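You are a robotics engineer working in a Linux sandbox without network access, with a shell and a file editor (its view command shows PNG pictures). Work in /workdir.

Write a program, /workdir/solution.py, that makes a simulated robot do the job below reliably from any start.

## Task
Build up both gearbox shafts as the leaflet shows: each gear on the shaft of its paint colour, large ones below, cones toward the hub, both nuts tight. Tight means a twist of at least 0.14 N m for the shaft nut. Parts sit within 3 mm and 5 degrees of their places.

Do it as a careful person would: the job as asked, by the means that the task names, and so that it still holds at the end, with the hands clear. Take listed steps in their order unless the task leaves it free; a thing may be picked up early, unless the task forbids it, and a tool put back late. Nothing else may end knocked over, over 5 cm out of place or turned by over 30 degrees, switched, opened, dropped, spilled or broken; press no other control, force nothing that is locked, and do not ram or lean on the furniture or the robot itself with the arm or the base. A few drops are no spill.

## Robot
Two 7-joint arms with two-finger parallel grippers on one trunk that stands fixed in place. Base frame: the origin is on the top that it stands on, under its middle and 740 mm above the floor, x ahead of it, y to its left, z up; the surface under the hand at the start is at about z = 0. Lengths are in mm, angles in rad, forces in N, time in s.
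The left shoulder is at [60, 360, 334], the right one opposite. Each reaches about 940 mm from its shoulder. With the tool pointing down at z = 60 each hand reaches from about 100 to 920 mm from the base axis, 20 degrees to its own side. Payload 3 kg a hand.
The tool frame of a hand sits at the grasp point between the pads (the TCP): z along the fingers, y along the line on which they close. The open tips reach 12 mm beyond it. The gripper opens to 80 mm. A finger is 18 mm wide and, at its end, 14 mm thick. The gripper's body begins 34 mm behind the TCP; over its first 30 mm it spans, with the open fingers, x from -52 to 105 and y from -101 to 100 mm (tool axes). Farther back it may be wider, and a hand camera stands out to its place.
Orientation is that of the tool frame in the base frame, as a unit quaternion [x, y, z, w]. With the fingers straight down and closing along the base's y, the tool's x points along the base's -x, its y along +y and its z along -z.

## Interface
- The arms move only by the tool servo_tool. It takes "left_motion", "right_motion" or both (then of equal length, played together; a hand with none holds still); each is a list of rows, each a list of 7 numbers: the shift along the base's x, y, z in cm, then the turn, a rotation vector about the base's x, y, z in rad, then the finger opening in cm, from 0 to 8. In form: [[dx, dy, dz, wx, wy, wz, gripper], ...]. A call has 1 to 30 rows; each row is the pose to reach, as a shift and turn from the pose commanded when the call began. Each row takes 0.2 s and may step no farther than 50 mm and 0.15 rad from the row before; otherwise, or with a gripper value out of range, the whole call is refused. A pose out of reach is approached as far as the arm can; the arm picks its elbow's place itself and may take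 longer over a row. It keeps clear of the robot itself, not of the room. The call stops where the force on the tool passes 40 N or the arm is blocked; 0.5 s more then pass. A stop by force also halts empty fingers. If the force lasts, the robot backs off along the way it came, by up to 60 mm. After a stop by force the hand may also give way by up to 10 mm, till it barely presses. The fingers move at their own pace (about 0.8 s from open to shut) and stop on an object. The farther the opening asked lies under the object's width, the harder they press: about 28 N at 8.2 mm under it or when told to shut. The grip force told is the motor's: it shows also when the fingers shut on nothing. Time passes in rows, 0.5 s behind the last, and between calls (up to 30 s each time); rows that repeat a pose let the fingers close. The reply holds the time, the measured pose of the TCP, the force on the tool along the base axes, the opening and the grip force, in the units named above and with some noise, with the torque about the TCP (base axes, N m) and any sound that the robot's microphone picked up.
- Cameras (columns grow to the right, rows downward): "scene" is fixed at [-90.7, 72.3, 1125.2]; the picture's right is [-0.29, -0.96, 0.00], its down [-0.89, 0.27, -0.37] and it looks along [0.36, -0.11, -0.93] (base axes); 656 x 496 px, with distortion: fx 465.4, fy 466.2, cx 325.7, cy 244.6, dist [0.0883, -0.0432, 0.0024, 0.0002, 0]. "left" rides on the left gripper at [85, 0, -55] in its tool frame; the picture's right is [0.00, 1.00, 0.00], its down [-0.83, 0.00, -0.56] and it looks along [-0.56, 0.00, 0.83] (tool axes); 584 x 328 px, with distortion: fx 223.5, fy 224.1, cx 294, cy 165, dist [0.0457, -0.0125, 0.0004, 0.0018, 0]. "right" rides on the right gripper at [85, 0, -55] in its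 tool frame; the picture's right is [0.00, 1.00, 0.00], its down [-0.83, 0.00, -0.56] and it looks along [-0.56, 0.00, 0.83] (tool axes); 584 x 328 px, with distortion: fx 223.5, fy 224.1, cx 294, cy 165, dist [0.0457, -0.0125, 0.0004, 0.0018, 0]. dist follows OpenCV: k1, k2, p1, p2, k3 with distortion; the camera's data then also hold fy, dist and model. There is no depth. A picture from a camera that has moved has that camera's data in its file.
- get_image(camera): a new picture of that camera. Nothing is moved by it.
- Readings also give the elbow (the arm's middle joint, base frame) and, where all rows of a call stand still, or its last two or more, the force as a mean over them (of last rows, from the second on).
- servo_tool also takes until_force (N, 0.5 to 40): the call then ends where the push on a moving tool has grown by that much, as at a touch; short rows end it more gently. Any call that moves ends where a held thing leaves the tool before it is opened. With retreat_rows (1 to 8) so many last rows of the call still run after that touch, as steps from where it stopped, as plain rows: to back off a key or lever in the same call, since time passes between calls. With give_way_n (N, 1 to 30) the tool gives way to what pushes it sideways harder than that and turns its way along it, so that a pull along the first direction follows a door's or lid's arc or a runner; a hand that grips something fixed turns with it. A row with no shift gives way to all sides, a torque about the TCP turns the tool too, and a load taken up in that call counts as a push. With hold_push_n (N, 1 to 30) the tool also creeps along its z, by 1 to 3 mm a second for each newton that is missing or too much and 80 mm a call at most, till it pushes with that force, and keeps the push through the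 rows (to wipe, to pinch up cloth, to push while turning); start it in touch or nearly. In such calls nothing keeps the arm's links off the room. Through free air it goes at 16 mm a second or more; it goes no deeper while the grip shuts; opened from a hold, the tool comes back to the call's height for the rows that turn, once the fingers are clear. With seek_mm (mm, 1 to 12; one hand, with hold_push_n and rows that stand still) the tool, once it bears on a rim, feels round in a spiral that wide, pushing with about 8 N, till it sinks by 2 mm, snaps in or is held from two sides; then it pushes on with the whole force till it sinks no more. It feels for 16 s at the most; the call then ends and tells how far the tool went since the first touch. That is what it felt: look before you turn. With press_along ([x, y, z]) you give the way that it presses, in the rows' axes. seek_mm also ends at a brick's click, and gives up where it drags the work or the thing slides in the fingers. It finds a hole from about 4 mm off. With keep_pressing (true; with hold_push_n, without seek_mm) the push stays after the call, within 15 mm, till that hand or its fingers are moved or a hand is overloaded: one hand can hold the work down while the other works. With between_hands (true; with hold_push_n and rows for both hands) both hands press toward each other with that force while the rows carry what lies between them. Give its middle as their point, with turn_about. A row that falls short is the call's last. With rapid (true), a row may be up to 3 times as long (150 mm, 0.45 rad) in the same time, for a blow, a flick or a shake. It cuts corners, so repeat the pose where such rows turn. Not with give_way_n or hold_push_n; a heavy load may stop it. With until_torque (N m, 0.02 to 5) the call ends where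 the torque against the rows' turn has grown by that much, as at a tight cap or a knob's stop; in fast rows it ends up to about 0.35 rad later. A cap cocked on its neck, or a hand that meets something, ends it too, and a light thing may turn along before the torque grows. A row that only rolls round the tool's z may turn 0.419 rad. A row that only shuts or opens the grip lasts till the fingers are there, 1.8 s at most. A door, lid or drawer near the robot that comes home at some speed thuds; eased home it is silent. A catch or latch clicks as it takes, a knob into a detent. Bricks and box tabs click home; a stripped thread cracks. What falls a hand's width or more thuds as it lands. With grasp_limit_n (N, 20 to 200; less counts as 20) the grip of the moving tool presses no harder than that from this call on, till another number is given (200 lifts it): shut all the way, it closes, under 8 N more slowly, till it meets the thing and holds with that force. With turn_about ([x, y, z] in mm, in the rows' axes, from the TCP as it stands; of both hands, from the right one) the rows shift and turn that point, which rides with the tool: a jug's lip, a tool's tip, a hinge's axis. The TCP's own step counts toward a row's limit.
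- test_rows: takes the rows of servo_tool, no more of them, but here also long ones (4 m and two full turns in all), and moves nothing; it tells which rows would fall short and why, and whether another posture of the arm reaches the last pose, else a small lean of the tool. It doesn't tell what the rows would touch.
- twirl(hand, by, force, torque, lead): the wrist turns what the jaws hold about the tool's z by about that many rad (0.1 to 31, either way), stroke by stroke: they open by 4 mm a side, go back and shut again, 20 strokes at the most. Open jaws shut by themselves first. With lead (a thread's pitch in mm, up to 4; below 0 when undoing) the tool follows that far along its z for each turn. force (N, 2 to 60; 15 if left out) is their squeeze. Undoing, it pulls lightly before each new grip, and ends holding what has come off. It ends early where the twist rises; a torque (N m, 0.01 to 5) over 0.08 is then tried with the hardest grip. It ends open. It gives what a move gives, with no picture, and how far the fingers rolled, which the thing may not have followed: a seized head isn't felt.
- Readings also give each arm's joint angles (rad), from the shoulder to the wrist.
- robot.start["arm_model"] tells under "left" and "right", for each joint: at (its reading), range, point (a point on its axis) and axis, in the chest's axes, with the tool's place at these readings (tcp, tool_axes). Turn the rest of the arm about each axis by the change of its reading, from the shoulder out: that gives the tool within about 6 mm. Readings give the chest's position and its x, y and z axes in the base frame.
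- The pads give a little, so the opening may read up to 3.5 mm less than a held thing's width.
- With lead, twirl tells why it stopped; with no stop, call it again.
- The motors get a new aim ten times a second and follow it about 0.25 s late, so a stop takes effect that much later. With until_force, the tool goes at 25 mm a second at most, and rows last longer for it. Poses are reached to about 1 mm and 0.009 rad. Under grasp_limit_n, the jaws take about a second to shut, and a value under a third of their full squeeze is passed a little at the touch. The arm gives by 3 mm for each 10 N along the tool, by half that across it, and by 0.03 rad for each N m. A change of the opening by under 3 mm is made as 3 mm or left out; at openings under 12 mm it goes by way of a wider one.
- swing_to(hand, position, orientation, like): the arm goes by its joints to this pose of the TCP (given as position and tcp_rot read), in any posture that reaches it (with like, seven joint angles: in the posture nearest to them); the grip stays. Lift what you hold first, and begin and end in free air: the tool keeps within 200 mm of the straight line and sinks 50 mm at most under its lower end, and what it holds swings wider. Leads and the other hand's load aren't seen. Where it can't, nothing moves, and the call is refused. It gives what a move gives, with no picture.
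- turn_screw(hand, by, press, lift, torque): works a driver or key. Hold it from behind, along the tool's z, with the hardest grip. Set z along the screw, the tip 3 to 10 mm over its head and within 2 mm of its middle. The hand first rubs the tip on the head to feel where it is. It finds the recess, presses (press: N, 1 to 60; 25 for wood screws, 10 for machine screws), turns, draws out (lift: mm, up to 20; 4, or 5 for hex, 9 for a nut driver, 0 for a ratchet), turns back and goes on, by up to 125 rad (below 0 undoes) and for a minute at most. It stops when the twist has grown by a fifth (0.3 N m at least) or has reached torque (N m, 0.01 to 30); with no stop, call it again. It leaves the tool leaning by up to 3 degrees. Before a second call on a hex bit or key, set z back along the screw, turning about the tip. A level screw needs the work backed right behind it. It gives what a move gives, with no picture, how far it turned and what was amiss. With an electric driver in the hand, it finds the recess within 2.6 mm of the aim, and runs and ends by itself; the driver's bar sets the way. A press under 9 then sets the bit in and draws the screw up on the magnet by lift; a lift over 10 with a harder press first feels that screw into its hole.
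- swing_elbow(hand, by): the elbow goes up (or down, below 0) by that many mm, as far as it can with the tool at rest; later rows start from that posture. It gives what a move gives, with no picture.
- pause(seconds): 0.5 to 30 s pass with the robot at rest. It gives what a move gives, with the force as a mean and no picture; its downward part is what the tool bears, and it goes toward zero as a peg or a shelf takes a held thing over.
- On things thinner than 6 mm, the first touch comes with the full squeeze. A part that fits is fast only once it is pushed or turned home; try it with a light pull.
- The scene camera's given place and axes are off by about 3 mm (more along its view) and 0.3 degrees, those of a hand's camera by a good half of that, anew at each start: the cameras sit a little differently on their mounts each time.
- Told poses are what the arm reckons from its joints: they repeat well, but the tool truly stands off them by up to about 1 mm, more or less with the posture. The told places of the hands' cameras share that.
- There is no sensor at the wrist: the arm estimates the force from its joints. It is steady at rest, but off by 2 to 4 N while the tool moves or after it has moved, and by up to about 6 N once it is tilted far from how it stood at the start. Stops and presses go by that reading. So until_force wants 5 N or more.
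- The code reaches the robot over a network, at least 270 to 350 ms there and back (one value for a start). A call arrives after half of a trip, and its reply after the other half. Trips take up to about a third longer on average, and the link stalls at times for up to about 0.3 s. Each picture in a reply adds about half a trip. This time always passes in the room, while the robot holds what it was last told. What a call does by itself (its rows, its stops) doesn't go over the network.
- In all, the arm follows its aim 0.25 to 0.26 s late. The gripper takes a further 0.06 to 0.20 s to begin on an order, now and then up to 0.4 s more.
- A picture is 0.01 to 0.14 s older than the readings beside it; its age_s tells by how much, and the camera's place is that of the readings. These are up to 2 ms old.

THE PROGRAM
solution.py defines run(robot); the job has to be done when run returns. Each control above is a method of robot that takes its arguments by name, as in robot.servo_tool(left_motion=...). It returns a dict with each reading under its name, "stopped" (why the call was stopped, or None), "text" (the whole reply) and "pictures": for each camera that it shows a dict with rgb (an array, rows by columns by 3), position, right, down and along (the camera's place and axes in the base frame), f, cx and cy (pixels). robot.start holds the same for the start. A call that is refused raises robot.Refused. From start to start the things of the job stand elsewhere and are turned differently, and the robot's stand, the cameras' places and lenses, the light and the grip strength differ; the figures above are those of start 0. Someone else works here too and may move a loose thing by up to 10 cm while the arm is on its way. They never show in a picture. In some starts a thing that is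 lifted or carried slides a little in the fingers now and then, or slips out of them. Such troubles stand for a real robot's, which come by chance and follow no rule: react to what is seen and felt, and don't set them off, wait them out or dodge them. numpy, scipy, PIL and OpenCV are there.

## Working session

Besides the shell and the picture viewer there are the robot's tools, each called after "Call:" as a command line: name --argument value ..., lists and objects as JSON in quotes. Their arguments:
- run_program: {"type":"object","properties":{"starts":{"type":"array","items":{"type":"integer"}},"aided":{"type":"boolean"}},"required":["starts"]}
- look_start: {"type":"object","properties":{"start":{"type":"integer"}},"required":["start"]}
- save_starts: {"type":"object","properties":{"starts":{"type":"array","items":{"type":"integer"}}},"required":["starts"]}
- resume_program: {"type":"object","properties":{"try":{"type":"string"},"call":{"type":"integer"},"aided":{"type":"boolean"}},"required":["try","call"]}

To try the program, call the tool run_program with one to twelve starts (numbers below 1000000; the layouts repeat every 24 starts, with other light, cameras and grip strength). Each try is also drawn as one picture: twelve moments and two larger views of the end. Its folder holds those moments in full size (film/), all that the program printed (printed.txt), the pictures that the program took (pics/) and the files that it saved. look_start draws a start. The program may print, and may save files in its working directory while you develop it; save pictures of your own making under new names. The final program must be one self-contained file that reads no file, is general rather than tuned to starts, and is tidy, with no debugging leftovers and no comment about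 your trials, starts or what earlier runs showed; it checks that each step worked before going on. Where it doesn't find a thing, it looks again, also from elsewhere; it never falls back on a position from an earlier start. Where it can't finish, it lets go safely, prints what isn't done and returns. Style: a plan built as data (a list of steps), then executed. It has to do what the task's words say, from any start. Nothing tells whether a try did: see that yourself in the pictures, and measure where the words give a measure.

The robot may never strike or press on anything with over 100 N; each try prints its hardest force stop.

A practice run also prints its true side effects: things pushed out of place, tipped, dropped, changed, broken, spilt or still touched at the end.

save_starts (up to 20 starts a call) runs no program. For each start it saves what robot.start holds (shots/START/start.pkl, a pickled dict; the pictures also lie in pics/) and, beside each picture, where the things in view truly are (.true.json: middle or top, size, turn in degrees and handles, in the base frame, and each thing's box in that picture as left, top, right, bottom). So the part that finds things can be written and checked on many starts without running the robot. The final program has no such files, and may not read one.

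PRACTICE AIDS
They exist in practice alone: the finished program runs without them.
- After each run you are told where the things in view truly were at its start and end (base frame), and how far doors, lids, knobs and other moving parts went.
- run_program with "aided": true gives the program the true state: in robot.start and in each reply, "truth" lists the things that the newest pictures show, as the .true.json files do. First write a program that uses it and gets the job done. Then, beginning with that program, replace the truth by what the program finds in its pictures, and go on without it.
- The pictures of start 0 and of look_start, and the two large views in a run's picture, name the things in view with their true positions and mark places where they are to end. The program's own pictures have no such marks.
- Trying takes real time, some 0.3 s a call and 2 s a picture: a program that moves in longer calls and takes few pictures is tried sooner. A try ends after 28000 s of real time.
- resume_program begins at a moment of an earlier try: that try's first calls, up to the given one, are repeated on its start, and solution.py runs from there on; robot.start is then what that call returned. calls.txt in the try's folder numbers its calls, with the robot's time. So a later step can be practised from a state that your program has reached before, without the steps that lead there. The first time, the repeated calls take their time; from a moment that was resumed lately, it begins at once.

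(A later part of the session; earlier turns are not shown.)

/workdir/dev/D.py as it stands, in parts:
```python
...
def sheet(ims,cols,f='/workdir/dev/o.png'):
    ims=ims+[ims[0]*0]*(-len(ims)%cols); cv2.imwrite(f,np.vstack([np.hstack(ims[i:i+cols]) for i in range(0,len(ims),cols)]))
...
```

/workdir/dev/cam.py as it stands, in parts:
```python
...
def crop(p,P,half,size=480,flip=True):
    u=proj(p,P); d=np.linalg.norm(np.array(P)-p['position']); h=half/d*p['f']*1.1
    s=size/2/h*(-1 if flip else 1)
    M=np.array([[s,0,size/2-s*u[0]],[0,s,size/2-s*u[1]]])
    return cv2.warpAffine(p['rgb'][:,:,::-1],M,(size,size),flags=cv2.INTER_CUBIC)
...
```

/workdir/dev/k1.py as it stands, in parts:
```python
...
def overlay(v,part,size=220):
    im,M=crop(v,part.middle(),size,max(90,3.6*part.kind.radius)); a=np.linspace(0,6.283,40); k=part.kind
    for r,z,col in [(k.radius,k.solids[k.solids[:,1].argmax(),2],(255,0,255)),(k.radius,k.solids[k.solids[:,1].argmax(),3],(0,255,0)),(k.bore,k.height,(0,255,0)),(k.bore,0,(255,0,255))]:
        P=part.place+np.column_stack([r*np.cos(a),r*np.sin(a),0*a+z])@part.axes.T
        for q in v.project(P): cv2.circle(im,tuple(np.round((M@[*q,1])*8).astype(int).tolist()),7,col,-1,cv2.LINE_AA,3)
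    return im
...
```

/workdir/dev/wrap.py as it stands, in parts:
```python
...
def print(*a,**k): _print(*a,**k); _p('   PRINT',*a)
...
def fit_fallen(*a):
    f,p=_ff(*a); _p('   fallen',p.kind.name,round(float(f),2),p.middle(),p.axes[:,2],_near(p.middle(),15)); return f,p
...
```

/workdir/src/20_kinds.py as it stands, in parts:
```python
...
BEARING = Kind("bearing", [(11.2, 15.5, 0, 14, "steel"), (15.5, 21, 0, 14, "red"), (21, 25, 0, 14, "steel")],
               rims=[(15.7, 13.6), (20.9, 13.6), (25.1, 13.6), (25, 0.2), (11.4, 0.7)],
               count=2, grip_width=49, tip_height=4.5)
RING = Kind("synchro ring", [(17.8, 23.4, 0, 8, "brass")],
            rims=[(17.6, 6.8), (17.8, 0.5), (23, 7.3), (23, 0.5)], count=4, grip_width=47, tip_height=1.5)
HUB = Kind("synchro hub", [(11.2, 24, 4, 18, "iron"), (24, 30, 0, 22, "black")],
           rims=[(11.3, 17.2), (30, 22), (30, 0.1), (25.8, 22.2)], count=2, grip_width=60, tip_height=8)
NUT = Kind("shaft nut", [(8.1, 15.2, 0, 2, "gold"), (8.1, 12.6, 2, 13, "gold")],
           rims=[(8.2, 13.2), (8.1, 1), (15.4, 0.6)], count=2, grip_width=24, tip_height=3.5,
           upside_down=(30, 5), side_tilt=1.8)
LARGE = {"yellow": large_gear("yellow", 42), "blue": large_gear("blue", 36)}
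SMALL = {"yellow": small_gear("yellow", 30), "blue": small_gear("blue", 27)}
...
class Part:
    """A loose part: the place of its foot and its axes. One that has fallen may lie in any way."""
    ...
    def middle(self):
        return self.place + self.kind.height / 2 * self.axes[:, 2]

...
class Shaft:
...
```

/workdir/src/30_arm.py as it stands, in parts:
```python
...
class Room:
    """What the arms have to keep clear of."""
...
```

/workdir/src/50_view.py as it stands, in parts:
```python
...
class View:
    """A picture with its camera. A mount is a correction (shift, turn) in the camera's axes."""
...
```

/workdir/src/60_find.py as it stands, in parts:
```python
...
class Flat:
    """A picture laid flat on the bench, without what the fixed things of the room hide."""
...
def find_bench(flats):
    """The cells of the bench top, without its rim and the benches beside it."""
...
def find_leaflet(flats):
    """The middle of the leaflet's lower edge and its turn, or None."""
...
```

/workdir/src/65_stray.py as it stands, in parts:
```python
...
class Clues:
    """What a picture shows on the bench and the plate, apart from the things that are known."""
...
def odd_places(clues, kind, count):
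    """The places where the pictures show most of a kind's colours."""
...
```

View /workdir/dev/o.png

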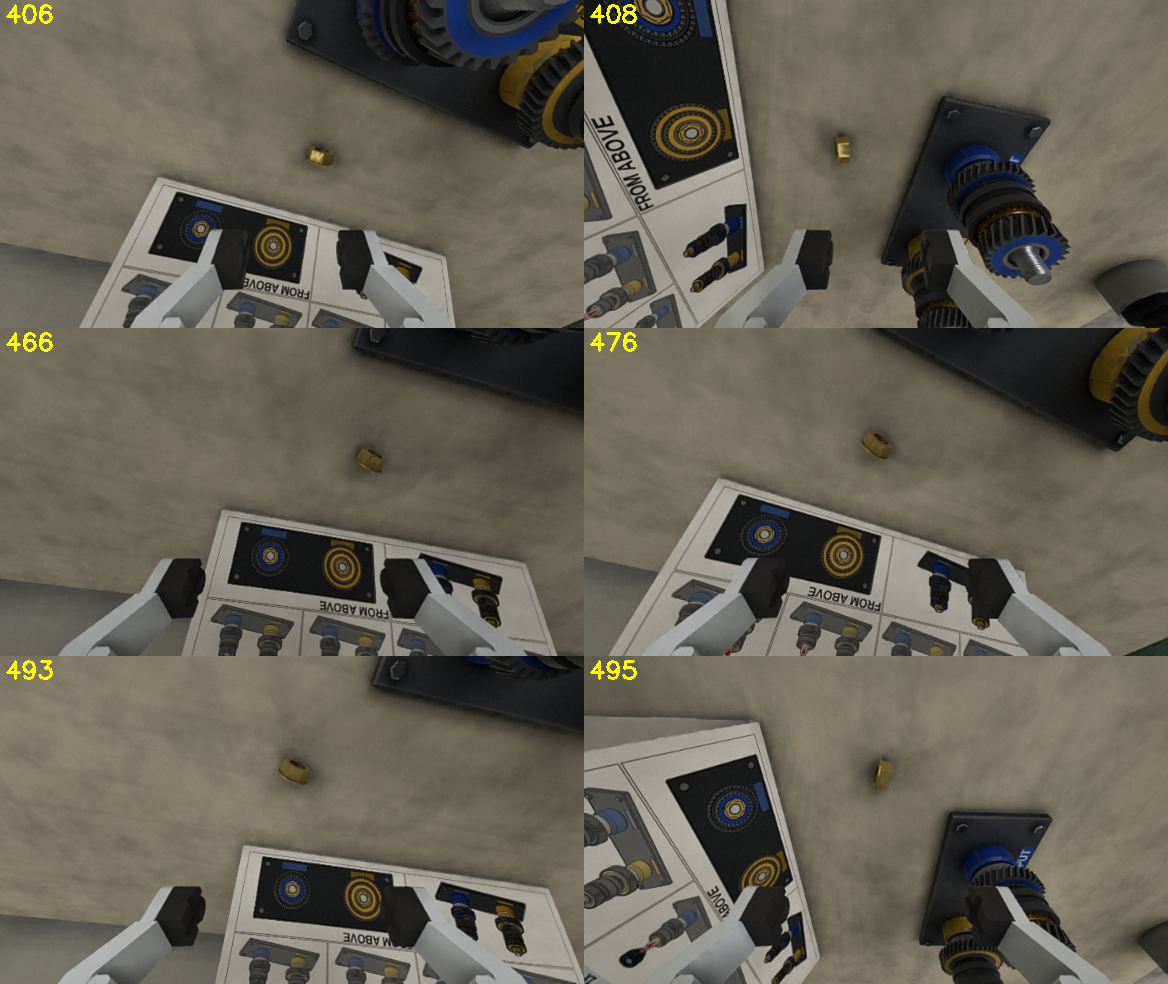

